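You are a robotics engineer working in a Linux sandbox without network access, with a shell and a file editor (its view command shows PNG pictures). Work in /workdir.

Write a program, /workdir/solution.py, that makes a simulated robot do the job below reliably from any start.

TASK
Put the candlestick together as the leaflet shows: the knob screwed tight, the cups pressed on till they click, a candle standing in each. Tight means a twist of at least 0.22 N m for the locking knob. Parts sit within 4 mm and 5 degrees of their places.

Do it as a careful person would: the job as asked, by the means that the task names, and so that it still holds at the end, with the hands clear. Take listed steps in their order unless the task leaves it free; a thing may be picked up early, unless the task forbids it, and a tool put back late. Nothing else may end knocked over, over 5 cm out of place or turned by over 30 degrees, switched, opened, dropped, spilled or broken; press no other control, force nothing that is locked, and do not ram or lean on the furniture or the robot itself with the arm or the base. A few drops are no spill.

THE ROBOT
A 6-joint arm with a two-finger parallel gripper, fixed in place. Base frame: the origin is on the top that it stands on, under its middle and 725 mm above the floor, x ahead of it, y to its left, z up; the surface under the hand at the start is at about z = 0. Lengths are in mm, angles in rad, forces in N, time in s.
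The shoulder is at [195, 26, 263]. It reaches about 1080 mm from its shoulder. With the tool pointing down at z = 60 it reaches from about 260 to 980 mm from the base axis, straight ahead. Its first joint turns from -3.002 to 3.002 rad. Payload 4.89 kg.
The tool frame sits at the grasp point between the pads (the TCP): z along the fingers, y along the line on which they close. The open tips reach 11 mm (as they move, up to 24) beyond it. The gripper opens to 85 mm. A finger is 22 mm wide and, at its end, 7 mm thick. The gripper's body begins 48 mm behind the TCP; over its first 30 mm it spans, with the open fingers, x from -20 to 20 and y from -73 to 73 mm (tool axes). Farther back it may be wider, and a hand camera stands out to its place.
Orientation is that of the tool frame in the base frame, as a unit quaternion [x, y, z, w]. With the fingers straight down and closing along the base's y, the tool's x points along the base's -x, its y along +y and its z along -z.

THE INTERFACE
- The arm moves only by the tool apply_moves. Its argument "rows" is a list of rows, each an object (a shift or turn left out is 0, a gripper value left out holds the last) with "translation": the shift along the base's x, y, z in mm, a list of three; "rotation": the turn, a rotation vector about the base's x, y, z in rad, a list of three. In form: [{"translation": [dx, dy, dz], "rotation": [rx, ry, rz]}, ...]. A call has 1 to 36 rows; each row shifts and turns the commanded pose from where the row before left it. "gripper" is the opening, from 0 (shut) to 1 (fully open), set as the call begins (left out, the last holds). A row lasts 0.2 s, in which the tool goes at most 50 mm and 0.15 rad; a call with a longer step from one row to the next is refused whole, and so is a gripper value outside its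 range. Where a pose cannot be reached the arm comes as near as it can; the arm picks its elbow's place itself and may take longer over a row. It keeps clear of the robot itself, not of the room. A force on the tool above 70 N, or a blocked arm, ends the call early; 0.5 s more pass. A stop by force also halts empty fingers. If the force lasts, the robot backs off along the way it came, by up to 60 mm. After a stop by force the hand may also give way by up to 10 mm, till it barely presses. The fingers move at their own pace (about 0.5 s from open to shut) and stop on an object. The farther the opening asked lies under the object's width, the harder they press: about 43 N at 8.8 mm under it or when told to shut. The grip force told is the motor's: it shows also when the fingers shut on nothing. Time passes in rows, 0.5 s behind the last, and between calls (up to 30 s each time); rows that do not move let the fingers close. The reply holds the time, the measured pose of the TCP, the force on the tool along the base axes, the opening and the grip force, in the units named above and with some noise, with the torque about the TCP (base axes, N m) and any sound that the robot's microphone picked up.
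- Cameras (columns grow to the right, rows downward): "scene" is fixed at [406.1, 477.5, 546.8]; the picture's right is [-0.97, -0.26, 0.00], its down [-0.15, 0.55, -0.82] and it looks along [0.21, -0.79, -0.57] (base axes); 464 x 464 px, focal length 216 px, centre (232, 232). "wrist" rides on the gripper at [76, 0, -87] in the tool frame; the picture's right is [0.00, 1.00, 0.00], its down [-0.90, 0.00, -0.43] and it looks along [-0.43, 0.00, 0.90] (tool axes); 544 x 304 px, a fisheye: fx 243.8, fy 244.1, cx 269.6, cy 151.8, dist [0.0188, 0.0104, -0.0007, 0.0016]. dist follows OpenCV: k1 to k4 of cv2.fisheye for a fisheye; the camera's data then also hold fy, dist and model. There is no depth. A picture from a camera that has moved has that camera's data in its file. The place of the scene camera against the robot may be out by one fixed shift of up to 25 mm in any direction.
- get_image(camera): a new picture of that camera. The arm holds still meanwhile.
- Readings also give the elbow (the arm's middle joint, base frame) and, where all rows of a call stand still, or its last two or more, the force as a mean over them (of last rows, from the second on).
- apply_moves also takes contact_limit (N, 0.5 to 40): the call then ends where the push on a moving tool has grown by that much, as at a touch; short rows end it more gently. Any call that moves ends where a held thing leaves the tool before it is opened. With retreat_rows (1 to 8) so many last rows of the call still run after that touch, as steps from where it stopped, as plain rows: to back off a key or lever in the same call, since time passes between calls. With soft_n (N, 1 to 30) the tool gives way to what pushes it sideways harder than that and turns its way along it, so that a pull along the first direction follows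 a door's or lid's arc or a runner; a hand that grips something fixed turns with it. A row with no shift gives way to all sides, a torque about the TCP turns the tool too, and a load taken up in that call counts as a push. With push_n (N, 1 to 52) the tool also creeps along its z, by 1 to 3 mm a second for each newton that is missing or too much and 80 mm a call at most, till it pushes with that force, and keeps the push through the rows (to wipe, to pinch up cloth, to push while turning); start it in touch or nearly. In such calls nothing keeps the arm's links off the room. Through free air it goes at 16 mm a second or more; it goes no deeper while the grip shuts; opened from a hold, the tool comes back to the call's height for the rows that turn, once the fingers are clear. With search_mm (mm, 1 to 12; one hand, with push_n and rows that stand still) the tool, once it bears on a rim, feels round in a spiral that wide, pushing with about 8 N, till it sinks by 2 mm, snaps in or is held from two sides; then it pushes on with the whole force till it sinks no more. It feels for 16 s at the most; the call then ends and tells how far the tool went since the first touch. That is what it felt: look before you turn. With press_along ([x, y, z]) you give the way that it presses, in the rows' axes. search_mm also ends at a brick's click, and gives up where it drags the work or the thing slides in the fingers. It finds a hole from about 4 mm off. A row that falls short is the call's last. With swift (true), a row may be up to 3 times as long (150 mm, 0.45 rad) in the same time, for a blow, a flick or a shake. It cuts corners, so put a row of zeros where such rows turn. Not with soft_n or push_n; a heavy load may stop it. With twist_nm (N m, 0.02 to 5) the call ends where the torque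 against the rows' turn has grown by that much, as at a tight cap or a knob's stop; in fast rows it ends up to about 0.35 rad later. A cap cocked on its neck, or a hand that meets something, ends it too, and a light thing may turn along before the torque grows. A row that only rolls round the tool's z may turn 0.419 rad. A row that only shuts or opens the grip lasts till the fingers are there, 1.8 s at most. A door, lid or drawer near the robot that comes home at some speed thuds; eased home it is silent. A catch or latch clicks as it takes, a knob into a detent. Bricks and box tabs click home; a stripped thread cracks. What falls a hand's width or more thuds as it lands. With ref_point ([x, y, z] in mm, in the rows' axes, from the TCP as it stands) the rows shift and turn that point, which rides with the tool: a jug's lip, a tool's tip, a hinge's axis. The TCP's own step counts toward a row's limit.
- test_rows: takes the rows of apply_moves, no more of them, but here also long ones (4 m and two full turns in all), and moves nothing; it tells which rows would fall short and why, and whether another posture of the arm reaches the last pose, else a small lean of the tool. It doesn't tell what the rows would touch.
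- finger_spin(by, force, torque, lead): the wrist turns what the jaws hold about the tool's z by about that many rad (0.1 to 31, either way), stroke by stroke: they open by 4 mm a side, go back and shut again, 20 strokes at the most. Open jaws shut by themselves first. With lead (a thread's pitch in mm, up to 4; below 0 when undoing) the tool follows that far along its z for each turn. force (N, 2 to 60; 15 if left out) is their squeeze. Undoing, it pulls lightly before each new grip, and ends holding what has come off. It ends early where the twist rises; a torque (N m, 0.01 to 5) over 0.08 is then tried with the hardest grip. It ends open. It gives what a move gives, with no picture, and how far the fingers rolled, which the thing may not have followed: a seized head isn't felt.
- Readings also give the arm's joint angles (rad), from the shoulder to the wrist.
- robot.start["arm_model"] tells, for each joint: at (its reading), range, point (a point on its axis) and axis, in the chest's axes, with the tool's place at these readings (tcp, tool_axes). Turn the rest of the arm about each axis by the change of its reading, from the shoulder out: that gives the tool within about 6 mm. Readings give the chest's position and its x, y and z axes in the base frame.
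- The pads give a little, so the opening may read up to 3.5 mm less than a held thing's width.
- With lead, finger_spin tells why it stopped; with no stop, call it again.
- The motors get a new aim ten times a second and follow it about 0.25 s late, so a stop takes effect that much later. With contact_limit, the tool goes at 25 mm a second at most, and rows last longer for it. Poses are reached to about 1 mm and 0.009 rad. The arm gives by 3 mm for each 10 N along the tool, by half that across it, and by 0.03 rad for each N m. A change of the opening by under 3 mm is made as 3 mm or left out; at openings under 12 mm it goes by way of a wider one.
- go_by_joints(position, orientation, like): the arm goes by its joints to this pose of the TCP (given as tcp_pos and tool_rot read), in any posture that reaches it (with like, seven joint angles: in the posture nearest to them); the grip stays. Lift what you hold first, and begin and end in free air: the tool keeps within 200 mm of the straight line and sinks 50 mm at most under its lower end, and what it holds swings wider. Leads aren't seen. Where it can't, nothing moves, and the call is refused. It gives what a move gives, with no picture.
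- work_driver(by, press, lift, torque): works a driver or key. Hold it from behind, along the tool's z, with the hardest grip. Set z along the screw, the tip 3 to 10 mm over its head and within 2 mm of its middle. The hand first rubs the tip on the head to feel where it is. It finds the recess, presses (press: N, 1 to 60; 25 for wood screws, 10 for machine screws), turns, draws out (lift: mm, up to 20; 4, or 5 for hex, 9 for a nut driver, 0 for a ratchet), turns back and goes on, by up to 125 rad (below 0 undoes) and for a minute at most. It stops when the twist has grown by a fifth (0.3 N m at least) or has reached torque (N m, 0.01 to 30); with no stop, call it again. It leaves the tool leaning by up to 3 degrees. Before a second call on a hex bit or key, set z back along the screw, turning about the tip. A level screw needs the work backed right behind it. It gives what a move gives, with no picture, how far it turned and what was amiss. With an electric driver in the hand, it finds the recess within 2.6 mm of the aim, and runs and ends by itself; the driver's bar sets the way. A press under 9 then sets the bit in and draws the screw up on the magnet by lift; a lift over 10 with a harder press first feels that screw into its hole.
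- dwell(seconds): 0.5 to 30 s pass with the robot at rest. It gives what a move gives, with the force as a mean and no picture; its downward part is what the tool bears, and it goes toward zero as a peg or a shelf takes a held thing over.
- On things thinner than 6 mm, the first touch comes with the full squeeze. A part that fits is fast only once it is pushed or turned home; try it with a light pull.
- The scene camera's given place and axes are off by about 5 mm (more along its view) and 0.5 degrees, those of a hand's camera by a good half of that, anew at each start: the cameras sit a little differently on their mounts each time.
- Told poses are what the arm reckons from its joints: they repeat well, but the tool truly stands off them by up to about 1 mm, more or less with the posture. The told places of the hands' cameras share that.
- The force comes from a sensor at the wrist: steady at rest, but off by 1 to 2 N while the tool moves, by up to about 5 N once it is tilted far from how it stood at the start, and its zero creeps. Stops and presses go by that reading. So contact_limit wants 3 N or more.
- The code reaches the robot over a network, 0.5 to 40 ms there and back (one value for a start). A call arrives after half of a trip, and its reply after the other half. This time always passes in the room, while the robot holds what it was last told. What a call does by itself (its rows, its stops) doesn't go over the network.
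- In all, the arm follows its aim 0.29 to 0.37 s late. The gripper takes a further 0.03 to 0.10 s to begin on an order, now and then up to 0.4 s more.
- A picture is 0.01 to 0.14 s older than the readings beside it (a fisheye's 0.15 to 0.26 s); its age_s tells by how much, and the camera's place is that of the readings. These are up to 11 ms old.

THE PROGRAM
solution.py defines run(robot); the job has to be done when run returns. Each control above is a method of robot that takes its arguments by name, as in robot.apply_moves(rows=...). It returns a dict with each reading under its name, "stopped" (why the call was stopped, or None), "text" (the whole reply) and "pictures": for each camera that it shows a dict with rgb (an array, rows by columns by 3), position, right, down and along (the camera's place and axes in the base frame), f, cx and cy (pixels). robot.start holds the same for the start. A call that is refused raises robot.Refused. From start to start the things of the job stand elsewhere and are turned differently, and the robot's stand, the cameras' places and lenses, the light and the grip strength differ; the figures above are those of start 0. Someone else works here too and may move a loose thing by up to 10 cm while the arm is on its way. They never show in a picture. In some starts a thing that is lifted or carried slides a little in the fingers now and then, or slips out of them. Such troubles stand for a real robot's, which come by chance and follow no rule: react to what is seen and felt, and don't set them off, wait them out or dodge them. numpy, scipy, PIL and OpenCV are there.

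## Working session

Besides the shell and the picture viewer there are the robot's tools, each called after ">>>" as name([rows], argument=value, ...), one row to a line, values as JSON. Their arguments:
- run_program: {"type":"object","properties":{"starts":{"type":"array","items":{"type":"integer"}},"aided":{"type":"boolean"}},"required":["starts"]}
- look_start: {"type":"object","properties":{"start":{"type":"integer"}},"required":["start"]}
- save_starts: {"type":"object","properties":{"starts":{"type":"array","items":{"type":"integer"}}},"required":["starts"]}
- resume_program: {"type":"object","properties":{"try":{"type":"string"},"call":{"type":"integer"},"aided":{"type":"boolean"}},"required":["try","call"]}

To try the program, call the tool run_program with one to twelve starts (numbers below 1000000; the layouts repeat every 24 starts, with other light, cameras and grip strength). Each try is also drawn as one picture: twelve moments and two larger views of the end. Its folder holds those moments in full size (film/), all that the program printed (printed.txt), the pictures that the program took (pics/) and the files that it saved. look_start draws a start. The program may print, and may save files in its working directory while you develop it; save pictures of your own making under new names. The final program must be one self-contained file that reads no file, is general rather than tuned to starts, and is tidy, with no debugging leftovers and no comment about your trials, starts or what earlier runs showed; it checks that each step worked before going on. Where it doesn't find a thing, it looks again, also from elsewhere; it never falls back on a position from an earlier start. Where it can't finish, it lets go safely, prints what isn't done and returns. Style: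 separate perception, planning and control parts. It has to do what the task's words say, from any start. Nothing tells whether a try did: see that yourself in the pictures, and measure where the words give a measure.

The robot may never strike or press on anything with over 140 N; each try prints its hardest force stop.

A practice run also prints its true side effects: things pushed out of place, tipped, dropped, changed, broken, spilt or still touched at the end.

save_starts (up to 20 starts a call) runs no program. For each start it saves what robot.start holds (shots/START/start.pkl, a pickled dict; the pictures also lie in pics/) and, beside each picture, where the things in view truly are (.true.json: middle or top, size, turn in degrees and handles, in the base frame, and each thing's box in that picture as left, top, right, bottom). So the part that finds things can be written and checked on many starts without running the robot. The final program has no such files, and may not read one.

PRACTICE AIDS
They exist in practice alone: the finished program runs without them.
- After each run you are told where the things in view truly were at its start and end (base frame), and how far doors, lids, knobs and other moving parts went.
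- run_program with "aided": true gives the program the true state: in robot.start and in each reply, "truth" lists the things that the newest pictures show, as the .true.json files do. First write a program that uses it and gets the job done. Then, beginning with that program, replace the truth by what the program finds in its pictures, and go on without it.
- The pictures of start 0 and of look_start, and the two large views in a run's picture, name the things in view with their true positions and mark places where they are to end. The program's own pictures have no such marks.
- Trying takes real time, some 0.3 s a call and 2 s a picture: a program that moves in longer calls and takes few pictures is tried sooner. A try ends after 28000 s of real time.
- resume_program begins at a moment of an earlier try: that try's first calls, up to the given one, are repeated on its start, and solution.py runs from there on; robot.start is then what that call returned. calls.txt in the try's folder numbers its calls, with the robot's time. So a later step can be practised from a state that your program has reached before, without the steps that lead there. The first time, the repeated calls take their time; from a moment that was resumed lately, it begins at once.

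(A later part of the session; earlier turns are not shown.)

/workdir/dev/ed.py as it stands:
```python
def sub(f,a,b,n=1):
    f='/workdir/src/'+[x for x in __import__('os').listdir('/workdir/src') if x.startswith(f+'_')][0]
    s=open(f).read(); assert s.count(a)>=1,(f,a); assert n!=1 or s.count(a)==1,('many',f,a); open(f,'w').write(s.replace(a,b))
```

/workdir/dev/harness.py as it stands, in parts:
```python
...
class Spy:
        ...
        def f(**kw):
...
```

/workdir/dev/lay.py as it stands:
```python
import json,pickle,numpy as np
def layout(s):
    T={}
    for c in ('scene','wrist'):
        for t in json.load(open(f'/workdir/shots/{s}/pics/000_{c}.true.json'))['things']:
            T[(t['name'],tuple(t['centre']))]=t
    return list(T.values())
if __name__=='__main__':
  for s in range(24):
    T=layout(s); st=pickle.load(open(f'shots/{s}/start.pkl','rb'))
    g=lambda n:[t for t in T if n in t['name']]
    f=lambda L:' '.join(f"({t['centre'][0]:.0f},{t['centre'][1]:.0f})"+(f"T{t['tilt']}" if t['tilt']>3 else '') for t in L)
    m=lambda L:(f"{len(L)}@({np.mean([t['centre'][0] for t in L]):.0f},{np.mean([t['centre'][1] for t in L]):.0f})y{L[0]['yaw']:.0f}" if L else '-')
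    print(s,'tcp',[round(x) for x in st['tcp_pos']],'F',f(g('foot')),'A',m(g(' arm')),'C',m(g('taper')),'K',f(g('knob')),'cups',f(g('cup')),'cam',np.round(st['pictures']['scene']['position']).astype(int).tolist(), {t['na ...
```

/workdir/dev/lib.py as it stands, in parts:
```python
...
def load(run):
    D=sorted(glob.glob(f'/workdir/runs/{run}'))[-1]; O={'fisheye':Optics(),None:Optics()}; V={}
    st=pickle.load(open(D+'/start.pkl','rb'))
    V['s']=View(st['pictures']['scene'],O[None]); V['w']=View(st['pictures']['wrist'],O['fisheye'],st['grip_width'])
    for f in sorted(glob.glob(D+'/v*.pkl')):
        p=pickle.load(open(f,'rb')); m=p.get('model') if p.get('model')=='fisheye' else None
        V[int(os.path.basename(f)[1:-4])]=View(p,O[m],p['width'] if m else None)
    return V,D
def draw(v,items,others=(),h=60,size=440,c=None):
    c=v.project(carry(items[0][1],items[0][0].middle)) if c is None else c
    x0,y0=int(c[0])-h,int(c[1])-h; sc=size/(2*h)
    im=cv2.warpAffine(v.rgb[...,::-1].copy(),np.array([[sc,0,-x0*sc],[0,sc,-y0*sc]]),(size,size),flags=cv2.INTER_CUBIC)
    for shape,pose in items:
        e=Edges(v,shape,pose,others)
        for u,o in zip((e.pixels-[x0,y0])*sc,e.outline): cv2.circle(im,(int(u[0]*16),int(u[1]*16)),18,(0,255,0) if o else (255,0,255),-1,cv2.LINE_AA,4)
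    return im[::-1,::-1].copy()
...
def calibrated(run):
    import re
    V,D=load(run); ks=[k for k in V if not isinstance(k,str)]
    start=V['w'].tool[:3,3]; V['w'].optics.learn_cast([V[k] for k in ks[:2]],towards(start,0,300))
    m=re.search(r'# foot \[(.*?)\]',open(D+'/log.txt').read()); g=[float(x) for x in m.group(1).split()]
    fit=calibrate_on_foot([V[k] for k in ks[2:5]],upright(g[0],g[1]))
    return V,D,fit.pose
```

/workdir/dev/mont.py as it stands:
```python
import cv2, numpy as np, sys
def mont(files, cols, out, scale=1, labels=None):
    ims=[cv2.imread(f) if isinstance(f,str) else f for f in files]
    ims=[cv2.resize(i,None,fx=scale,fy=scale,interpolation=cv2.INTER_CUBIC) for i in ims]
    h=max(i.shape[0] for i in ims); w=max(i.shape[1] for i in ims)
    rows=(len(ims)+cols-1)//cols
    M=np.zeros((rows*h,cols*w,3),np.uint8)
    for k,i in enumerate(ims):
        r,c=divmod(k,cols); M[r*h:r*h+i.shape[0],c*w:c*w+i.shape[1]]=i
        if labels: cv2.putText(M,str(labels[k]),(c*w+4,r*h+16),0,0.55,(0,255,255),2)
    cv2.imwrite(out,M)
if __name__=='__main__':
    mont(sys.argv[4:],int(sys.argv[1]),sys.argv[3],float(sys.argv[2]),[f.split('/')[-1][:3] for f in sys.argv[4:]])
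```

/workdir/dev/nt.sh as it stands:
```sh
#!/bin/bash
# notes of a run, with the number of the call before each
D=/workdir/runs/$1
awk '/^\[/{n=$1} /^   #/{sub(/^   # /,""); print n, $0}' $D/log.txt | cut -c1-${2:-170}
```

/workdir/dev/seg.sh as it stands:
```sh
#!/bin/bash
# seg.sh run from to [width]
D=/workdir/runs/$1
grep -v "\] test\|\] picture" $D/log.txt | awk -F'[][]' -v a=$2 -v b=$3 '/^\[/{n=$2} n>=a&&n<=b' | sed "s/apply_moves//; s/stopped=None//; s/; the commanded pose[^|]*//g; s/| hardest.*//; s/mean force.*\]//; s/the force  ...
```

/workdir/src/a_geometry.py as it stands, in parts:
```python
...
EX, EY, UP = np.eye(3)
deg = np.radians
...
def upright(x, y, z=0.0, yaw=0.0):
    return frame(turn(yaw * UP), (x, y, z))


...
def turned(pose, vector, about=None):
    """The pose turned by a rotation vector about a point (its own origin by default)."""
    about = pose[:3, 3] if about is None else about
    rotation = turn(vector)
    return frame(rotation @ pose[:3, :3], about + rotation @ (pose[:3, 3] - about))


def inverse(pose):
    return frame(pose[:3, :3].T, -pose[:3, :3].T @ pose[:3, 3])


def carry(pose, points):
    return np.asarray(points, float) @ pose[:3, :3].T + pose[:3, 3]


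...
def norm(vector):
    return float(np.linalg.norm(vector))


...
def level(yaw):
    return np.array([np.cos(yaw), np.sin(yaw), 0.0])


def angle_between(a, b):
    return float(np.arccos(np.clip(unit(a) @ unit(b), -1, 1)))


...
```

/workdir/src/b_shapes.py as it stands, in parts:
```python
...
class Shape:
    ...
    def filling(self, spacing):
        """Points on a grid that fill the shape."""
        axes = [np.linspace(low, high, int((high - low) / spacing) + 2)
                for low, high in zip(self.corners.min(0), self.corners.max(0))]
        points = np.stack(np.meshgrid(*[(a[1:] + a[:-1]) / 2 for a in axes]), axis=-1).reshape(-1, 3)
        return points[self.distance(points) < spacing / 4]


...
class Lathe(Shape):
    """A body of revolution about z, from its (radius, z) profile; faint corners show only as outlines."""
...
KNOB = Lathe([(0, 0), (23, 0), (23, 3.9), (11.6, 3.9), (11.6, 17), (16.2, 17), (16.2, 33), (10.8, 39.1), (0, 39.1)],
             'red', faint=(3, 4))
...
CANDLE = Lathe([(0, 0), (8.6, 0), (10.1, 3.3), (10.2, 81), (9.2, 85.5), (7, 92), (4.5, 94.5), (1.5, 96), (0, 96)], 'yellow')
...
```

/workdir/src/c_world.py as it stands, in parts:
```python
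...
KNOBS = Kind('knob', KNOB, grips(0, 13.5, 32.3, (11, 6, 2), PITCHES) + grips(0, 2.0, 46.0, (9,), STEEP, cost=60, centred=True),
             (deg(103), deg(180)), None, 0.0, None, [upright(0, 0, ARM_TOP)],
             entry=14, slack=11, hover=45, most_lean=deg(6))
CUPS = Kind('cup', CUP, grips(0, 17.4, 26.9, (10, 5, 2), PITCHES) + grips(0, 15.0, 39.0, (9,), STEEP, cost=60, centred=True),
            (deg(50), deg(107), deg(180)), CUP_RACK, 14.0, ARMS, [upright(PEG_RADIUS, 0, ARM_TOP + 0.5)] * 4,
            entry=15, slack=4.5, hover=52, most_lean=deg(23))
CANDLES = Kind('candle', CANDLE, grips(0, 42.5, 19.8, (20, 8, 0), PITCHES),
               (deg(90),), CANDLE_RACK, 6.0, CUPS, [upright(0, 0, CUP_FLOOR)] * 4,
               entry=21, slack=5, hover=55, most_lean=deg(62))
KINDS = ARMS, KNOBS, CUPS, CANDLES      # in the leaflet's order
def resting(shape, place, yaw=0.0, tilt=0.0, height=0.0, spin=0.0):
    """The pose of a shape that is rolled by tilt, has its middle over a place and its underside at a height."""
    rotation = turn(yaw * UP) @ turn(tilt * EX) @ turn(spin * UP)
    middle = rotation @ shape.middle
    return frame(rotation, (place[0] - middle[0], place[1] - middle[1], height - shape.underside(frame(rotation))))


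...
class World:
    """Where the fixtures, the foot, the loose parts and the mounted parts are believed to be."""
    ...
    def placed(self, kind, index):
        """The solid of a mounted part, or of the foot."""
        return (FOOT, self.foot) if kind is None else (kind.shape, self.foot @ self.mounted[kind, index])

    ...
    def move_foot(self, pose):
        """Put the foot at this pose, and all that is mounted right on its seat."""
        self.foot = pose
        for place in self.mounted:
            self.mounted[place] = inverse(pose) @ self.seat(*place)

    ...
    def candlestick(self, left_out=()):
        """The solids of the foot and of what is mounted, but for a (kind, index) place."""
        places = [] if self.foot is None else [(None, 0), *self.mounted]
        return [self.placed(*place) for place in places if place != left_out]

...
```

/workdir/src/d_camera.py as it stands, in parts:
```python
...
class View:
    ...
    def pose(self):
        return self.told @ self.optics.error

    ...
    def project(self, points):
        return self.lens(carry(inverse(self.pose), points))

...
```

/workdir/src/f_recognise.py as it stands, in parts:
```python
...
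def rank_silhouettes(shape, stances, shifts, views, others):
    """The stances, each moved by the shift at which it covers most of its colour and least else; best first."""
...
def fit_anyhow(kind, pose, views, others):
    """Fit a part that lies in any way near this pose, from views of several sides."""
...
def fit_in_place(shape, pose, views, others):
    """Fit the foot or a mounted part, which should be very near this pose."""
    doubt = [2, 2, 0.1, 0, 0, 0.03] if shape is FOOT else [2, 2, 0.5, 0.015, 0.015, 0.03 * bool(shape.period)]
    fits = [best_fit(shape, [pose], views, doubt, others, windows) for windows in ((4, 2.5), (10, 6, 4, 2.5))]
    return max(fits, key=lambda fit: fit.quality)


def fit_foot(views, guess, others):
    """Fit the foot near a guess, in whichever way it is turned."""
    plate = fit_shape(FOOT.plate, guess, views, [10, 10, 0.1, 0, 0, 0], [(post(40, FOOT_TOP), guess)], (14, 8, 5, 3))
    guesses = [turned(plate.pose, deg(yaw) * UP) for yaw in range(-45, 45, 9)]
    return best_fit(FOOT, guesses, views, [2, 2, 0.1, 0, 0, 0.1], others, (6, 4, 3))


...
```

View /workdir/view/a.png

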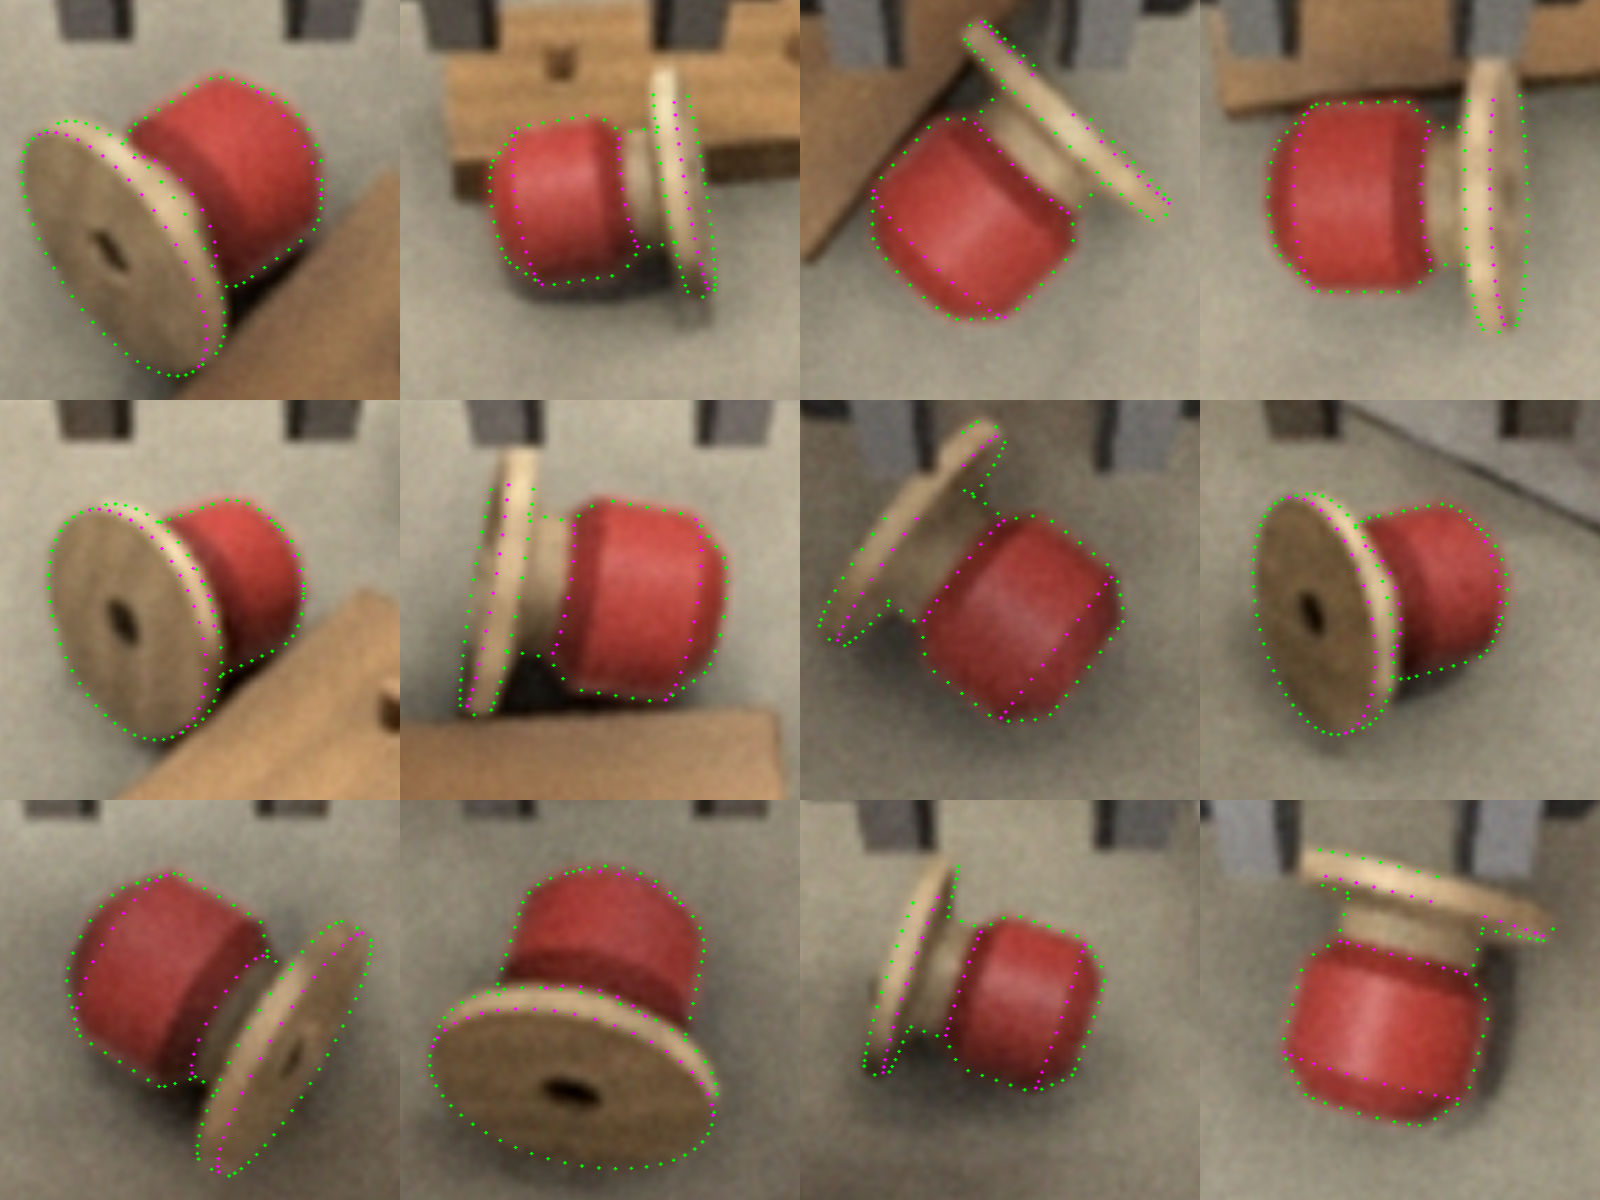

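```bash
cd /workdir/dev; cp -r ../src ../bak/src_e; cat ed.py; python3 - <<'EOF'
from ed import sub
sub('b','''    """corners span the shape; it looks the same again after a turn about z by period (0: any turn)."""

    def __init__(self, corners, colour=None, period=2 * np.pi):
        self.corners, self.colour, self.period = np.array(corners, float), colour, period
''','''    """A shape that is spanned by its corners and has its colour above the height bare.

    It looks the same again after a turn about z by period (0: after any turn).
    """

    def __init__(self, corners, colour=None, period=2 * np.pi, bare=-np.inf):
        self.corners, self.colour, self.period, self.bare = np.array(corners, float), colour, period, bare
''')
sub('b','''    def __init__(self, profile, colour=None, faint=(), spacing=3.0):''','''    def __init__(self, profile, colour=None, faint=(), spacing=3.0, bare=-np.inf):''')
sub('b','''        super().__init__([r * level(k * np.pi / 6) + z * UP for r, z in profile[1:-1] for k in range(12)], colour, 0.0)''',
'''        corners = [r * level(k * np.pi / 6) + z * UP for r, z in profile[1:-1] for k in range(12)]
        super().__init__(corners, colour, 0.0, bare)''')
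sub('b','''KNOB = Lathe([(0, 0), (23, 0), (23, 3.9), (11.6, 3.9), (11.6, 17), (16.2, 17), (16.2, 33), (10.8, 39.1), (0, 39.1)],
             'red', faint=(3, 4))''','''KNOB = Lathe([(0, 0), (23, 0), (23, 3.9), (11.6, 3.9), (11.6, 13), (16.2, 17.5), (16.2, 33), (10.8, 39.1), (0, 39.1)],
             'red', faint=(3, 5), bare=12.5)''')
sub('f','''    points = shape.filling(round(shape.reach / 18, 1))
''','''    points = shape.filling(round(shape.reach / 18, 1))
    points = points[points[:, 2] > shape.bare]
''')
EOF
cat > t22.py <<'EOF'
from lib import *
for run,kss,c in (('029_start272',[[147,150,153],[162,165,168]],(375,-169)),('029_start287',[[182,185,188],[197,200,203]],(509,-258))):
    V,D,foot=calibrated(run); T=pickle.load(open(f'/tmp/knob_{run}.pkl','rb'))
    for ks in kss:
        vs=[V[k] for k in ks]
        t=time.time(); f=fit_anyhow(KNOBS,upright(*c),vs,[]); print(round(time.time()-t,1),round(f.quality,2),carry(f.pose,KNOB.middle)-carry(T,KNOB.middle),np.degrees(angle_between(f.pose[:3,2],T[:3,2])))
        shape=KNOB; middle=carry(upright(*c),shape.middle)
        stances = [resting(shape, middle, yaw, tilt, 0) for tilt in deg(np.arange(0, 181, 15)) for yaw in np.linspace(0, 2 * np.pi, int(24 * np.sin(tilt)) + 1, False)]
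        r=rank_silhouettes(shape,stances,np.array(list(product(range(-20,21,2),range(-20,21,2),range(0,31,3))),float),vs,[])
        print([round(np.degrees(angle_between(p[:3,2],T[:3,2]))) for p in r[:30]])
        print([round(norm(carry(p,KNOB.middle)-carry(T,KNOB.middle))) for p in r[:30]])
EOF
python3 t22.py
```

```text
def sub(f,a,b,n=1):
    f='/workdir/src/'+[x for x in __import__('os').listdir('/workdir/src') if x.startswith(f+'_')][0]
    s=open(f).read(); assert s.count(a)>=1,(f,a); assert n!=1 or s.count(a)==1,('many',f,a); open(f,'w').write(s.replace(a,b))
1.3 0.79 [-0.03 -0.   -0.16] 0.1148368383849399
[7, 8, 151, 150, 23, 143, 21, 17, 144, 75, 14, 77, 82, 37, 120, 134, 136, 76, 72, 89, 133, 21, 78, 85, 90, 87, 82, 166, 75, 62]
[0, 0, 14, 14, 3, 13, 2, 2, 12, 7, 5, 7, 8, 4, 12, 12, 13, 8, 7, 9, 14, 3, 8, 7, 10, 9, 9, 15, 7, 7]
1.3 0.86 [-0.01 -0.    0.17] 0.10031265853322349
[150, 8, 14, 7, 18, 151, 166, 143, 136, 77, 17, 157, 75, 135, 75, 21, 63, 23, 52, 49, 163, 42, 29, 52, 87, 145, 67, 133, 76, 78]
[13, 3, 5, 0, 4, 13, 15, 14, 14, 7, 2, 14, 9, 13, 9, 2, 7, 3, 6, 7, 15, 5, 5, 8, 9, 14, 9, 12, 9, 10]
1.3 0.83 [-0.24 -0.04  0.24] 0.3884171275447198
[3, 147, 152, 149, 13, 164, 12, 18, 17, 77, 31, 20, 153, 27, 17, 77, 21, 137, 141, 166, 125, 136, 46, 117, 41, 72, 98, 135, 56, 89]
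[3, 14, 14, 13, 4, 14, 1, 5, 3, 8, 4, 2, 15, 3, 5, 7, 4, 13, 13, 13, 11, 13, 4, 12, 6, 9, 11, 14, 8, 8]
1.3 0.81 [ 0.16  0.22 -0.02] 0.6465209209598628
[3, 12, 152, 149, 147, 20, 17, 13, 136, 90, 27, 141, 17, 77, 62, 137, 132, 86, 89, 18, 98, 166, 65, 33, 129, 76, 104, 77, 31, 84]
[1, 1, 13, 13, 14, 2, 1, 4, 13, 9, 3, 13, 2, 7, 7, 13, 13, 8, 8, 4, 11, 13, 7, 3, 13, 8, 11, 8, 4, 8]
```

```bash
cd /workdir; dev/nt.sh 029_start275 200 | grep -v spot | grep -n -i -E "knob|SETBACK|drop|truth" | head -60; echo; dev/nt.sh 029_start282 200 | grep -v "spot [acu]"| grep -i -E "knob|SETBACK|drop|truth|candle" | head -120
```

```text
26:[76] DROPPED arm [799.0 -223.1 207.5]
27:[77] SETBACK the arm slipped out of the fingers
30:[102] truth (([697.0 -147.0 27.0] 90))
37:[123] DROPPED arm [625.9 -20.1 84.3]
38:[124] SETBACK the arm slipped out of the fingers
41:[150] DROPPED arm [658.6 -42.5 83.8]
42:[151] SETBACK the arm slipped out of the fingers
45:[178] DROPPED arm [653.1 -106.8 206.1]
46:[179] SETBACK the arm slipped out of the fingers
58:[228] pick knob (0 11 0 None 32.30) 0 0.76 [0.7 -0.0 0.1] [462.0 -42.0 19.1]
60:[230] SETBACK the grip on the knob is 20 mm wide
61:[242] examined knob 0.41 [451.4 -104.8 26.1] 104.92
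62:[242] truth (([445.0 -103.0 20.0] 0))
63:[242] SETBACK the knob is not where it was
64:[260] pick knob (0 11 0 None 32.30) 0 0.78 [0.4 0.4 -0.3] [445.2 -103.6 19.5]
66:[266] DROPPED knob [509.0 -205.2 177.6]
67:[267] SETBACK the knob slipped out of the fingers
68:[285] pick knob (0 11 0 None 32.30) 5 0.76 [0.3 0.1 0.2] [483.2 -157.8 19.0]
70:[291] held knob 0.80 [0.1 0.1 -0.0] [-0.0 0.1 0.0]
72:[293] insert knob 8.14 [0.5 -0.0] [0.2 -0.2 0.8]
73:[331] knob 1.24

[25] spot knob ((0.69 (519.00 -402.00 20.00) True))
[48] DROPPED arm [681.9 -365.5 206.2]
[49] SETBACK the arm slipped out of the fingers
[62] spot knob ((0.71 (518.00 -403.00 19.00) True))
[74] truth (([631.0 -366.0 11.0] 106))
[89] truth (([642.0 -311.0 5.0] 90))
[111] truth (([641.0 -70.0 5.0] 90))
[119] DROPPED arm [604.5 -32.0 64.9]
[120] SETBACK the arm slipped out of the fingers
[138] spot knob ((0.79 (519.00 -403.00 19.00) True))
[147] DROPPED arm [583.5 -31.3 150.2]
[148] SETBACK the arm slipped out of the fingers
[166] spot knob ((0.73 (519.00 -403.00 19.00) True))
[175] DROPPED arm [565.4 -25.4 108.5]
[176] SETBACK the arm slipped out of the fingers
[194] spot knob ((0.73 (519.00 -403.00 19.00) True))
[252] pick knob (0 11 0 None 32.30) 6 0.82 [-0.1 0.5 -0.1] [519.3 -403.5 19.3]
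[258] DROPPED knob [519.5 -402.9 126.8]
[259] SETBACK the knob slipped out of the fingers
[271] spot knob ((0.80 (512.00 -405.00 19.00) True))
[274] pick knob (0 11 0 None 32.30) 6 0.80 [0.6 -0.2 -0.1] [511.8 -405.2 19.3]
[276] SETBACK the grip on the knob is 20 mm wide
[288] examined knob 0.36 [459.8 -380.3 24.7] 88.23
[288] truth (([465.0 -379.0 20.0] 0))
[288] SETBACK the knob is not where it was
[300] spot knob ((0.82 (464.00 -380.00 19.00) True))
[303] pick knob (0 11 -10 None 32.30) 76 0.86 [0.3 0.3 0.0] [464.1 -379.5 19.2]
[309] DROPPED knob [455.3 -379.1 126.3]
[310] SETBACK the knob slipped out of the fingers
[322] spot knob ((0.80 (455.00 -383.00 19.00) True))
[325] pick knob (0 11 0 None 32.30) 17 0.83 [0.3 -0.3 0.1] [454.8 -382.5 19.3]
[331] held knob 0.80 [0.4 0.0 -0.2] [-0.0 -0.0 -0.0]
[333] insert knob 8.13 [0.7 0.1] [-0.2 0.3 0.2]
[371] knob 1.14
[440] pick candle (0 20 0 None 19.80) 0 0.92 [2.4 1.0 -0.0] [312.0 -396.2 54.0]
[446] held candle 0.85 [-0.6 0.0 0.1] [-0.1 0.0 0.0]
[448] insert candle -0.02 [0.8 0.3] [-0.1 0.2 1.8]
[451] confirm candle 0 0.90 [0.1 -1.0 -0.4] 0.80
[454] pick candle (0 20 0 None 19.80) 0 0.83 [0.4 0.0 0.2] [264.3 -395.8 53.9]
[460] held candle 0.80 [0.5 0.0 -0.4] [-0.0 0.0 0.0]
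[462] insert candle 0.63 [-0.4 -0.1] [0.6 0.7 1.2]
[465] confirm candle 1 0.68 [4.5 0.8 0.6] 2.79
[468] pick candle (0 20 0 None 19.80) 0 0.87 [0.5 -0.2 0.0] [213.9 -395.1 53.9]
[474] DROPPED candle [338.4 -362.3 213.4]
[475] SETBACK the candle slipped out of the fingers
[488] pick candle (0 0 50 None 19.80) 69 0.61 [1.6 2.8 0.2] [336.1 -319.1 10.7]
[494] held candle 0.55 [3.8 -0.0 -6.0] [0.0 4.9 -0.0]
[497] held candle 0.63 [-0.2 -0.0 -2.0] [0.1 3.5 -0.2]
[499] insert candle 3.45 [0.8 -0.4] [0.5 -0.3 1.9]
[502] confirm candle 3 0.73 [0.9 -1.2 0.5] 0.36
[505] pick candle (0 20 0 None 19.80) 0 0.92 [1.0 -0.8 -0.1] [164.5 -395.9 54.0]
[511] held candle 0.90 [0.6 0.0 -0.4] [-0.1 0.0 -0.0]
[513] insert candle -0.66 [-0.3 -0.4] [-0.2 -0.1 2.3]
[516] confirm candle 2 0.92 [1.4 -0.5 -0.2] 0.19
[525] confirm candle 0 0.87 [0.1 0.1 -0.1] 0.06
[525] confirm candle 1 0.86 [-0.1 -0.1 -0.1] 0.52
[525] confirm candle 2 0.84 [0.6 -1.5 0.0] 0.89
[525] confirm candle 3 0.73 [2.5 1.2 0.3] 3.42
```

```bash
cd /workdir; for d in runs/02[689]_* runs/02[0-4]_*; do [ -f $d/log.txt ] && echo -n "$(basename $d): " && grep "# confirm candle" $d/log.txt | tail -4 | awk '{printf "%s(%s) ", $NF, $5}' && echo; done; ls runs/029_start282 | grep -v "^v" ; cat runs/029_start282/printed.txt | tail; dev/seg.sh 029_start282 488 503 260
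```

```text
026_start219: 0.91(0.76) 1.05(0.84) 0.28(0.81) 0.62(0.82) 
026_start221: 1.00(0.80) 0.10(0.82) 0.80(0.80) 0.34(0.81) 
026_start223: 0.19(0.86) 0.61(0.90) 0.72(0.87) 0.15(0.79) 
026_start228: 0.62(0.79) 0.27(0.73) 0.53(0.81) 0.73(0.78) 
026_start231: 0.53(0.85) 1.94(0.81) 0.24(0.79) 1.75(0.71) 
026_start232: 0.07(0.82) 0.66(0.81) 0.83(0.87) 1.18(0.75) 
026_start237: 0.87(0.83) 0.69(0.83) 1.31(0.84) 0.77(0.81) 
026_start238: 1.11(0.83) 0.60(0.86) 0.22(0.88) 0.73(0.87) 
028_start240: 0.64(0.81) 1.51(0.79) 0.55(0.89) 0.34(0.74) 
028_start241: 0.88(0.84) 0.47(0.83) 0.91(0.80) 0.65(0.66) 
028_start242: 0.23(0.88) 0.93(0.83) 0.71(0.86) 0.42(0.87) 
028_start244: 0.25(0.84) 0.05(0.92) 0.22(0.86) 0.83(0.84) 
028_start246: 0.87(0.79) 0.78(0.82) 0.65(0.81) 0.72(0.85) 
028_start249: 1.11(0.82) 0.85(0.85) 0.52(0.84) 0.17(0.84) 
028_start250: 0.88(0.86) 0.36(0.96) 0.73(0.82) 0.96(0.78) 
028_start254: 1.37(0.80) 0.57(0.89) 0.51(0.74) 0.69(0.86) 
029_start272: 
029_start275: 0.97(0.76) 0.52(0.87) 0.29(0.84) 1.04(0.84) 
029_start277: 0.35(0.85) 1.44(0.85) 0.56(0.92) 1.47(0.89) 
029_start281: 0.31(0.86) 0.47(0.76) 0.89(0.81) 0.90(0.77) 
029_start282: 0.06(0.87) 0.52(0.86) 0.89(0.84) 3.42(0.73) 
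029_start283: 1.53(0.77) 0.53(0.94) 1.07(0.80) 0.68(0.75) 
029_start284: 1.13(0.79) 1.52(0.89) 0.41(0.82) 0.45(0.86) 
029_start287: 
020_start123: 
020_start125: 
020_start127: 
020_start128: 1.29(0.79) 0.25(0.90) 0.91(0.82) 0.95(0.81) 
020_start132: 
020_start134: 1.30(0.79) 0.79(0.83) 0.24(0.72) 0.23(0.83) 
020_start135: 
020_start136: 
020_start137: 0.45(0.82) 0.47(0.84) 0.42(0.79) 0.27(0.76) 
020_start139: 0.95(0.89) 0.32(0.87) 0.05(0.88) 0.27(0.72) 
020_start141: 
020_start142: 
calls.txt
film
film.png
log.txt
pics
printed.txt
solution.py
start.pkl
Setback: the arm slipped out of the fingers.
Setback: the arm slipped out of the fingers.
Setback: the arm slipped out of the fingers.
Setback: the arm slipped out of the fingers.
Setback: the knob slipped out of the fingers.
Setback: the grip on the knob is 20 mm wide.
Setback: the knob is not where it was.
Setback: the knob slipped out of the fingers.
Setback: the candle slipped out of the fingers.
The candlestick is put together.
[489] t=870.4  15 {contact_limit: 7} p=[335.4, -333.9, 29.7] q=[-1.337, 0.618] F=[0.7, -0.2, 0.1] M=[-0.06, 0.06, 0.02] w=38.1 g=0.0  
   # at grip [0.3 0.3 0.8]
[490] t=871.9  3 {gripper: 0.09} p=[335.4, -333.9, 29.7] q=[-1.337, 0.618] F=[0.5, -0.1, -0.1] M=[-0.05, 0.02, 0.0] w=19.6 g=23.9  
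[491] t=873.4  4 {} p=[331.8, -359.3, 68.0] q=[-1.354, 0.571] F=[1.2, 0.5, -1.2] M=[-0.06, 0.12, 0.04] w=19.6 g=23.8  
[493] t=878.6  22 {} p=[490.6, -345.3, 238.7] q=[-0.651, 0.34] F=[-1.2, 0.1, 1.5] M=[0.18, -0.08, 0.15] w=19.6 g=23.5  
   # held candle 0.55 [3.8 -0.0 -6.0] [0.0 4.9 -0.0]
   # carrier 2 0.78 [0.5 0.2 -0.1] [0.1 -1.0 -0.0]
[496] t=883.2  8 {} p=[626.0, -275.8, 236.1] q=[-0.372, 0.531] F=[-0.8, 0.2, 1.8] M=[0.25, -0.03, 0.12] w=19.6 g=24.0  
   # held candle 0.63 [-0.2 -0.0 -2.0] [0.1 3.5 -0.2]
   # carrier 3 0.75 [0.3 0.5 -0.6] [0.7 0.4 0.0]
[498] t=886.8  3 {} p=[625.5, -275.6, 204.6] q=[-0.36, 0.625] F=[-0.9, -0.1, 1.0] M=[0.17, -0.02, 0.15] w=19.6 g=23.8  
[499] t=889.1  9 {contact_limit: 5} p=[626.7, -276.0, 182.1] q=[-0.36, 0.674] F=[-0.3, -0.1, 3.7] M=[0.16, -0.1, 0.18] w=19.6 g=23.9 stopped=stopped in row 9: TOUCH
   # insert candle 3.45 [0.8 -0.4] [0.5 -0.3 1.9]
[500] t=890.4  2 {gripper: 0.44} p=[625.5, -276.0, 182.2] q=[-0.36, 0.672] F=[-1.4, -0.4, 1.2] M=[0.19, -0.08, 0.19] w=37.6 g=0.0  
[501] t=892.1  5 {} p=[625.6, -215.8, 218.4] q=[-0.257, 0.559] F=[-1.4, -0.1, 1.5] M=[0.2, -0.08, 0.17] w=37.6 g=0.0  
   # confirm candle 3 0.73 [0.9 -1.2 0.5] 0.36
```

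```bash
cd /workdir/dev; cat > t23.py <<'EOF'
from lib import *
V,D,foot=calibrated('029_start282')
for k in (494,497,502,516,519,522,525):
    p=pickle.load(open(f'{D}/v{k}.pkl','rb')); print(k,[(t['name'],t['centre'],t.get('tilt')) for t in p['truth'] if ('candle' in t['name'] or 'cup' in t['name']) and t['centre'][0]>600])
ims=[]
for k in (494,497,502,519,522,525):
    v=V[k]; c=v.project(np.array([627,-288,160.]))
    if k<500: c=v.project(v.tool[:3,3]+[0,0,-20])
    h=90 if k<510 else 50
    ims.append(draw(v,[],h=h,size=500,c=c))
mont(ims,3,'/workdir/view/a.png',1)
EOF
python3 t23.py
```

```text
494 [('candle cup', [626.0, -288.0, 120.0], 0)]
497 [('taper candle', [626.0, -288.0, 218.0], 173), ('candle cup', [626.0, -288.0, 120.0], 0)]
502 [('taper candle', [627.0, -290.0, 165.0], 175), ('candle cup', [627.0, -287.0, 120.0], 0)]
516 [('taper candle', [627.0, -290.0, 165.0], 175), ('candle cup', [627.0, -287.0, 120.0], 0)]
519 [('taper candle', [627.0, -290.0, 165.0], 175), ('candle cup', [627.0, -287.0, 120.0], 0)]
522 [('taper candle', [627.0, -290.0, 165.0], 175), ('candle cup', [627.0, -287.0, 120.0], 0)]
525 [('taper candle', [627.0, -290.0, 165.0], 175), ('candle cup', [627.0, -287.0, 120.0], 0)]
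```

View /workdir/view/a.png

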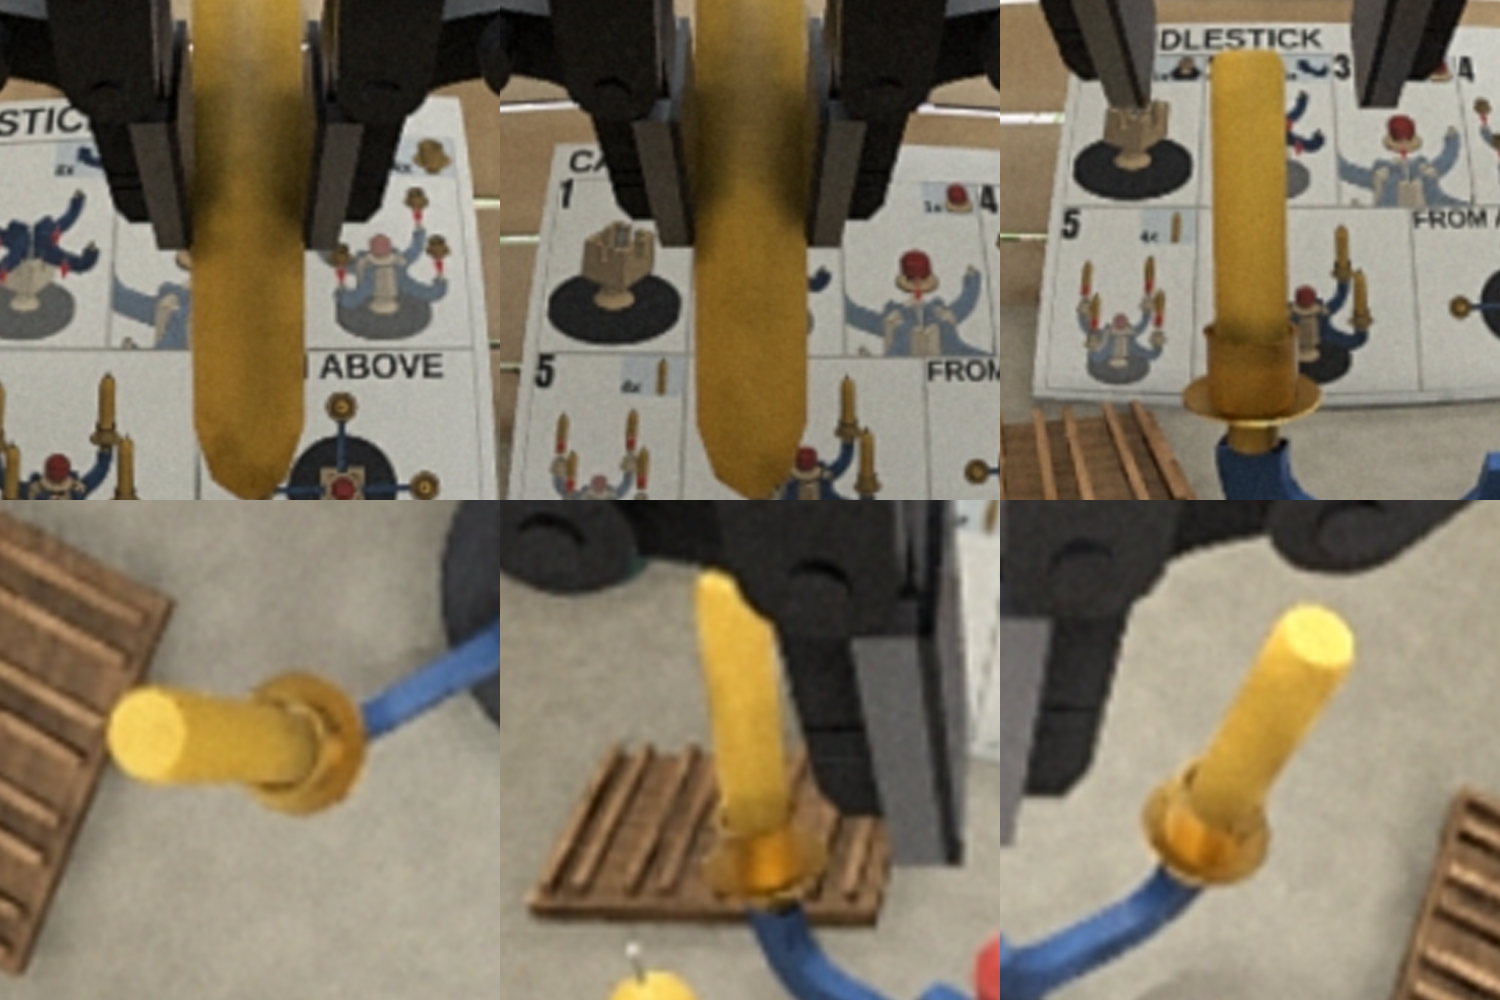

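```bash
cd /workdir/dev; grep -h "# spot candle" ../runs/029_start282/log.txt | tail -1 | cut -c1-300; cat > t24.py <<'EOF'
from lib import *
import re
def flipped(shape,pose): return turned(pose,np.pi*pose[:3,0],carry(pose,shape.middle))
for run in sys.argv[1:]:
    V,D,foot=calibrated(run); log=open(D+'/log.txt').read().split('\n')
    ks=[k for k in V if not isinstance(k,str)]
    # inspection views are the last three
    w=World(); w.foot=foot
    for kind in KINDS:
        for i in range(len(kind.seats)): w.mounted[kind,i]=inverse(foot)@w.seat(kind,i)
    f=fit_foot([V[k] for k in ks[-3:]],foot,w.candlestick((None,0))); w.move_foot(f.pose)
    out=[]
    for i in range(4):
        seat=w.placed(CANDLES,i)[1]; o=w.candlestick((CANDLES,i)); vs=[V[k] for k in ks[-3:]]
        a=fit_in_place(CANDLE,seat,vs,o); b=fit_in_place(CANDLE,flipped(CANDLE,seat),vs,o)
        out.append(f'{a.quality:.2f}/{b.quality:.2f}')
    n=0; out.append('|')
    for l in log:
        m=re.match(r'\[(\d+)\]',l)
        if m: n=int(m.group(1))
        m=re.match(r'   # confirm candle (\d)',l)
        if m and n!=ks[-1] and n in V:
            v=V[n]; i=min(range(4),key=lambda i:norm(w.placed(CANDLES,i)[1][:3,3]-(v.tool[:3,3]+70*v.tool[:3,2])))
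            seat=w.placed(CANDLES,i)[1]; o=[w.placed(CUPS,i)]
            a=fit_in_place(CANDLE,seat,[v],o); b=fit_in_place(CANDLE,flipped(CANDLE,seat),[v],o)
            out.append(f'{a.quality:.2f}/{b.quality:.2f}')
    print(run,*out,flush=True)
EOF
nproc; (python3 t24.py 029_start282 029_start275 029_start277 029_start281 029_start283 029_start284 & python3 t24.py 028_start240 028_start241 028_start242 028_start244 028_start246 028_start249 & python3 t24.py 026_start219 026_start221 026_start223 026_start228 026_start231 026_start232; wait)
```

```text
   # spot candle ((0.62 (336.00 -319.00 11.00) True) (0.57 (165.00 -396.00 54.00) True) (0.23 (341.00 -288.00 54.00) False) (0.21 (167.00 -394.00 10.00) False))
2
028_start240 0.81/0.62 0.79/0.61 0.89/0.72 0.71/0.63 | 0.92/0.74 0.84/0.65 0.79/0.55 0.87/0.68
029_start282 0.88/0.61 0.86/0.70 0.80/0.70 0.75/0.82 | 0.89/0.64 0.76/0.70 0.75/0.91 0.89/0.70
026_start219 0.76/0.65 0.85/0.72 0.81/0.61 0.80/0.70 | 0.84/0.60 0.90/0.67 0.77/0.58 0.82/0.58
028_start241 0.84/0.55 0.73/0.57 0.77/0.64 0.76/0.74 | 0.81/0.74 0.89/0.64 0.82/0.73 0.72/0.44
029_start275 0.74/0.85 0.87/0.65 0.83/0.65 0.73/0.69 | 0.81/0.61 0.85/0.58 0.81/0.60 0.81/0.47
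026_start221 0.84/0.55 0.80/0.64 0.80/0.62 0.80/0.57 | 0.83/0.68 0.78/0.63 0.80/0.59 0.77/0.57
029_start277 0.84/0.67 0.85/0.61 0.92/0.79 0.86/0.59 | 0.78/0.54 0.83/0.59 0.88/0.61 0.75/0.68
028_start242 0.88/0.73 0.80/0.68 0.88/0.63 0.86/0.67 | 0.84/0.65 0.79/0.63 0.76/0.58 0.78/0.56
026_start223 0.89/0.67 0.89/0.71 0.87/0.72 0.82/0.78 | 0.81/0.57 0.81/0.59 0.79/0.56 0.80/0.65
029_start281 0.79/0.59 0.86/0.60 0.79/0.62 0.83/0.59 | 0.84/0.61 0.94/0.74 0.87/0.70 0.80/0.63
028_start244 0.82/0.67 0.93/0.70 0.86/0.62 0.84/0.64 | 0.78/0.53 0.82/0.64 0.86/0.54 0.71/0.58
026_start228 0.77/0.72 0.80/0.61 0.80/0.61 0.78/0.67 | 0.92/0.69 0.90/0.73 0.94/0.66 0.82/0.65
029_start283 0.78/0.66 0.92/0.65 0.82/0.62 0.79/0.72 | 0.88/0.57 0.76/0.50 0.82/0.59 0.79/0.62
028_start246 0.75/0.74 0.80/0.64 0.84/0.68 0.86/0.71 | 0.81/0.58 0.75/0.50 0.70/0.65 0.70/0.59
026_start231 0.85/0.64 0.82/0.62 0.77/0.63 0.74/0.74 | 0.88/0.65 0.85/0.55 0.76/0.68 0.88/0.44
029_start284 0.79/0.78 0.87/0.73 0.83/0.70 0.85/0.77 | 0.76/0.60 0.69/0.53 0.93/0.61 0.93/0.68
028_start249 0.83/0.83 0.85/0.60 0.85/0.70 0.79/0.63 | 0.85/0.60 0.91/0.62 0.83/0.55 0.72/0.70
026_start232 0.83/0.62 0.82/0.51 0.90/0.68 0.73/0.73 | 0.88/0.64 0.85/0.69 0.80/0.69 0.84/0.65
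```

```bash
cd /workdir; python3 - <<'EOF'
import pickle,glob,re,os
for D in sorted(glob.glob('runs/0[12]*')):
    fs=sorted(glob.glob(D+'/v*.pkl'))
    if not fs: continue
    bad=set(); ly=None
    for f in fs:
        p=pickle.load(open(f,'rb'))
        for t in p.get('truth') or []:
            if t['name'].endswith('taper candle'):
                if t.get('tilt',0)>120 and t['centre'][2]<175: bad.add(tuple(t['centre']))
                if 60<t.get('tilt',0)<120 and t['centre'][2]<15: ly=t
    n=len(re.findall('# examined candle',open(D+'/log.txt').read()))
    if bad or ly or n: print(D,bad,n,ly and {k:ly[k] for k in ly if k not in('box',)})
EOF
grep -h "examined candle" runs/*/log.txt | cut -c1-100
```

```text
runs/013_start13 set() 1 None
runs/014_start12 set() 2 None
runs/014_start16 set() 4 None
runs/017_start107 set() 1 None
runs/018_start13 set() 2 None
runs/020_start142 set() 1 None
runs/028_start244 set() 1 None
runs/029_start277 set() 3 None
runs/029_start281 {(400.0, -430.0, 90.0)} 1 {'name': 'taper candle', 'centre': [453.0, -468.0, 10.0], 'size': [20.0, 20.0, 96.0], 'yaw': 23.0, 'tilt': 90, 'foot_top_z': [0.0, 21.0]}
runs/029_start282 {(627.0, -290.0, 165.0)} 0 None
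runs/029_start283 set() 1 None
runs/029_start284 set() 1 None
   # examined candle 0.83 [442.6 -63.3 165.0] 0.36
   # examined candle 0.76 [97.5 -518.5 165.0] 0.27
   # examined candle 0.36 [103.3 -512.5 81.2] 161.19
   # examined candle 0.81 [289.3 -350.1 165.2] 0.63
   # examined candle 0.78 [288.8 -350.5 164.5] 0.38
   # examined candle 0.79 [288.9 -350.4 164.7] 0.17
   # examined candle 0.79 [288.8 -350.5 164.8] 0.52
   # examined candle 0.76 [660.9 -269.4 164.9] 0.54
   # examined candle 0.89 [775.2 -215.1 53.5] 0.38
   # examined candle 0.00 [869.3 -258.0 11.0] 97.42
   # examined candle 0.94 [213.8 -364.8 54.1] 0.29
   # examined candle 0.91 [353.3 -607.4 53.5] 0.35
   # examined candle 0.00 [579.9 -152.1 54.7] 2.13
   # examined candle 0.42 [602.1 -97.9 155.8] 148.83
   # examined candle 0.91 [775.3 -215.6 53.7] 0.19
   # examined candle 0.95 [453.6 -468.9 9.6] 89.71
   # examined candle 0.89 [299.2 -384.3 75.6] 0.20
   # examined candle 0.96 [242.8 -331.8 53.8] 0.65
```

```bash
cd /workdir; dev/nt.sh 029_start281 200 | grep -v "spot [ak]\|spot cup"| grep -i -E "candle" | tail -40; dev/nt.sh 029_start277 200 | grep -v "spot [ak]\|spot cup"| grep -i -E "candle" | tail -32;  python3 - <<'EOF'
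import pickle,glob
for f in sorted(glob.glob('/workdir/runs/029_start275/v*.pkl'))[-3:]:
    print([(t['centre'],t['tilt']) for t in pickle.load(open(f,'rb'))['truth'] if t['name']=='taper candle'])
EOF
```

```text
[517] held candle 0.90 [0.9 -0.0 -0.7] [0.3 0.0 -0.0]
[519] insert candle 0.97 [-0.1 -0.3] [-0.3 0.0 1.3]
[522] confirm candle 2 0.78 [-0.0 0.1 0.2] 0.52
[525] pick candle (0 20 0 None 19.80) 1 0.93 [-0.1 -0.6 0.2] [318.6 -660.0 54.0]
[531] DROPPED candle [320.2 -615.0 207.2]
[532] SETBACK the candle slipped out of the fingers
[542] spot candle ((0.75 (543.00 -767.00 10.00) True) (0.57 (309.00 -709.00 54.00) True) (0.43 (300.00 -756.00 54.00) True) (0.42 (335.00 -816.00 10.00) True) (0.24 (312.00 -754.00 10.00) False))
[545] pick candle (0 20 0 None 19.80) 2 0.92 [0.0 -0.3 0.3] [309.4 -709.3 54.0]
[551] DROPPED candle [309.4 -710.0 200.6]
[552] SETBACK the candle slipped out of the fingers
[565] spot candle ((0.96 (544.00 -765.00 10.00) True) (0.77 (309.00 -710.00 54.00) True) (0.55 (301.00 -758.00 54.00) True) (0.20 (298.00 -746.00 10.00) False) (0.09 (497.00 -774.00 54.00) False))
[568] pick candle (0 20 0 None 19.80) 2 0.92 [0.0 0.1 0.2] [309.0 -710.0 54.0]
[574] held candle 0.90 [-0.0 -0.1 -0.4] [0.4 0.0 -0.0]
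[576] insert candle 0.64 [0.2 -0.6] [0.4 0.2 0.9]
[579] confirm candle 3 0.91 [0.7 0.1 -0.2] 0.42
[582] pick candle (0 20 0 None 19.80) 3 0.93 [-0.8 -1.1 0.0] [301.1 -757.8 54.1]
[588] held candle 0.88 [-0.1 0.1 -0.4] [-0.1 -0.1 0.0]
[590] insert candle 0.26 [-1.1 -0.7] [-0.4 1.4 1.9]
[593] confirm candle 1 0.82 [0.8 1.1 0.5] 0.15
[596] pick candle (0 0 60 None 19.80) 81 0.95 [-0.9 -0.6 0.1] [544.1 -765.1 10.1]
[602] DROPPED candle [569.3 -742.8 168.6]
[603] SETBACK the candle slipped out of the fingers
[615] spot candle ((0.68 (558.00 -753.00 10.00) True) (0.36 (555.00 -742.00 54.00) False) (0.13 (522.00 -771.00 54.00) False))
[618] pick candle (0 0 -70 None 19.80) 174 0.83 [-5.1 -4.9 0.2] [557.9 -753.4 10.2]
[621] pick candle (0 0 -70 None 19.80) 170 0.79 [1.1 1.0 0.0] [552.8 -758.3 10.4]
[627] held candle 0.69 [-2.3 0.2 2.9] [-0.1 0.2 -0.1]
[629] put down candle 0.00 [-0.6 -0.4 4.7]
[634] pick candle (0 20 0 None 19.80) 5 0.00 [9.4 -8.9 0.0] [400.0 -430.0 48.0]
[643] examined candle 0.95 [453.6 -468.9 9.6] 89.71
[646] pick candle (0 0 -70 None 19.80) 155 0.94 [-0.3 -0.3 0.1] [453.6 -468.9 10.2]
[652] held candle 0.91 [0.2 -0.1 -0.2] [0.1 -0.1 0.2]
[654] put down candle 0.00 [0.4 -0.4 0.3]
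[659] pick candle (0 20 0 None 19.80) 5 0.94 [0.2 -0.5 -0.1] [400.0 -430.0 48.0]
[665] held candle 0.83 [0.8 -0.1 0.3] [0.2 0.0 -0.0]
[667] insert candle -0.22 [0.1 0.4] [0.3 0.0 1.3]
[670] confirm candle 0 0.77 [4.3 -0.5 0.5] 2.34
[679] confirm candle 0 0.86 [0.8 0.5 -0.9] 0.31
[679] confirm candle 1 0.76 [1.3 1.8 0.2] 0.47
[679] confirm candle 2 0.81 [-0.5 1.0 0.1] 0.89
[679] confirm candle 3 0.77 [1.3 1.1 -0.1] 0.90
[284] held candle 0.89 [0.1 -0.1 -0.5] [-0.1 0.1 0.0]
[286] insert candle -0.52 [0.6 0.3] [0.0 0.4 1.9]
[289] confirm candle 0 0.79 [0.1 0.9 -0.3] 0.93
[292] pick candle (0 20 0 None 19.80) 2 0.93 [-9.0 5.2 0.1] [737.7 -203.5 54.0]
[295] pick candle (0 20 0 None 19.80) 0 0.93 [0.1 -0.0 0.0] [728.7 -198.3 54.1]
[301] DROPPED candle [728.8 -198.8 200.9]
[302] SETBACK the candle slipped out of the fingers
[312] spot candle ((0.58 (731.00 -197.00 54.00) True) (0.37 (776.00 -215.00 54.00) True) (0.35 (807.00 -239.00 10.00) False) (0.35 (853.00 -252.00 10.00) False) (0.34 (822.00 -231.00 54.00) True))
[315] pick candle (0 20 0 None 19.80) 2 0.90 [0.0 -0.7 -0.0] [730.6 -197.2 54.0]
[320] DROPPED candle [730.3 -197.8 143.3]
[321] SETBACK the candle slipped out of the fingers
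[333] spot candle ((0.70 (729.00 -198.00 54.00) True) (0.37 (857.00 -255.00 10.00) False) (0.36 (777.00 -215.00 54.00) True) (0.36 (805.00 -233.00 10.00) False) (0.35 (822.00 -231.00 54.00) True))
[336] pick candle (0 20 0 None 19.80) 2 0.86 [-0.5 -0.6 0.0] [729.0 -197.8 53.9]
[342] held candle 0.90 [0.4 -0.1 0.4] [0.2 0.0 -0.0]
[344] insert candle -0.64 [0.5 -0.1] [-0.5 0.4 1.8]
[347] confirm candle 3 0.82 [-0.3 0.4 -0.2] 0.83
[350] pick candle (0 20 0 None 19.80) 0 0.91 [-0.6 -0.9 0.1] [776.5 -214.6 54.0]
[356] held candle 0.90 [0.8 -0.0 0.1] [0.0 0.1 -0.0]
[358] insert candle -0.69 [0.1 0.2] [0.4 1.2 1.7]
[361] confirm candle 1 0.81 [0.1 0.9 -0.1] 0.73
[364] pick candle (0 20 0 None 19.80) 0 0.93 [0.5 -2.0 -0.1] [822.3 -231.1 54.0]
[370] DROPPED candle [823.0 -233.1 316.3]
[371] SETBACK the candle slipped out of the fingers
[381] spot candle ((0.56 (824.00 -231.00 54.00) True) (0.48 (872.00 -259.00 10.00) True) (0.27 (847.00 -244.00 54.00) True))
[384] pick candle (0 20 0 None 19.80) 0 0.93 [-1.0 -1.4 0.1] [823.5 -230.9 53.9]
[390] held candle 0.89 [0.5 -0.1 -0.2] [0.1 -0.0 -0.0]
[392] insert candle 1.67 [-0.5 -0.2] [-0.6 -1.1 1.4]
[395] confirm candle 2 0.75 [0.5 1.5 0.5] 1.41
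[404] confirm candle 0 0.85 [1.3 0.9 0.1] 0.35
[404] confirm candle 1 0.85 [2.3 0.0 -0.3] 1.44
[404] confirm candle 2 0.92 [-0.2 -1.2 -0.1] 0.56
[404] confirm candle 3 0.89 [-0.5 1.2 -0.8] 1.47
[([553.0, -380.0, 165.0], 0), ([549.0, -162.0, 165.0], 0), ([441.0, -273.0, 166.0], 0), ([660.0, -269.0, 165.0], 0)]
[([553.0, -380.0, 165.0], 0), ([549.0, -162.0, 165.0], 0), ([441.0, -273.0, 166.0], 0), ([660.0, -269.0, 165.0], 0)]
[([553.0, -380.0, 165.0], 0), ([549.0, -162.0, 165.0], 0), ([441.0, -273.0, 166.0], 0), ([660.0, -269.0, 165.0], 0)]
```

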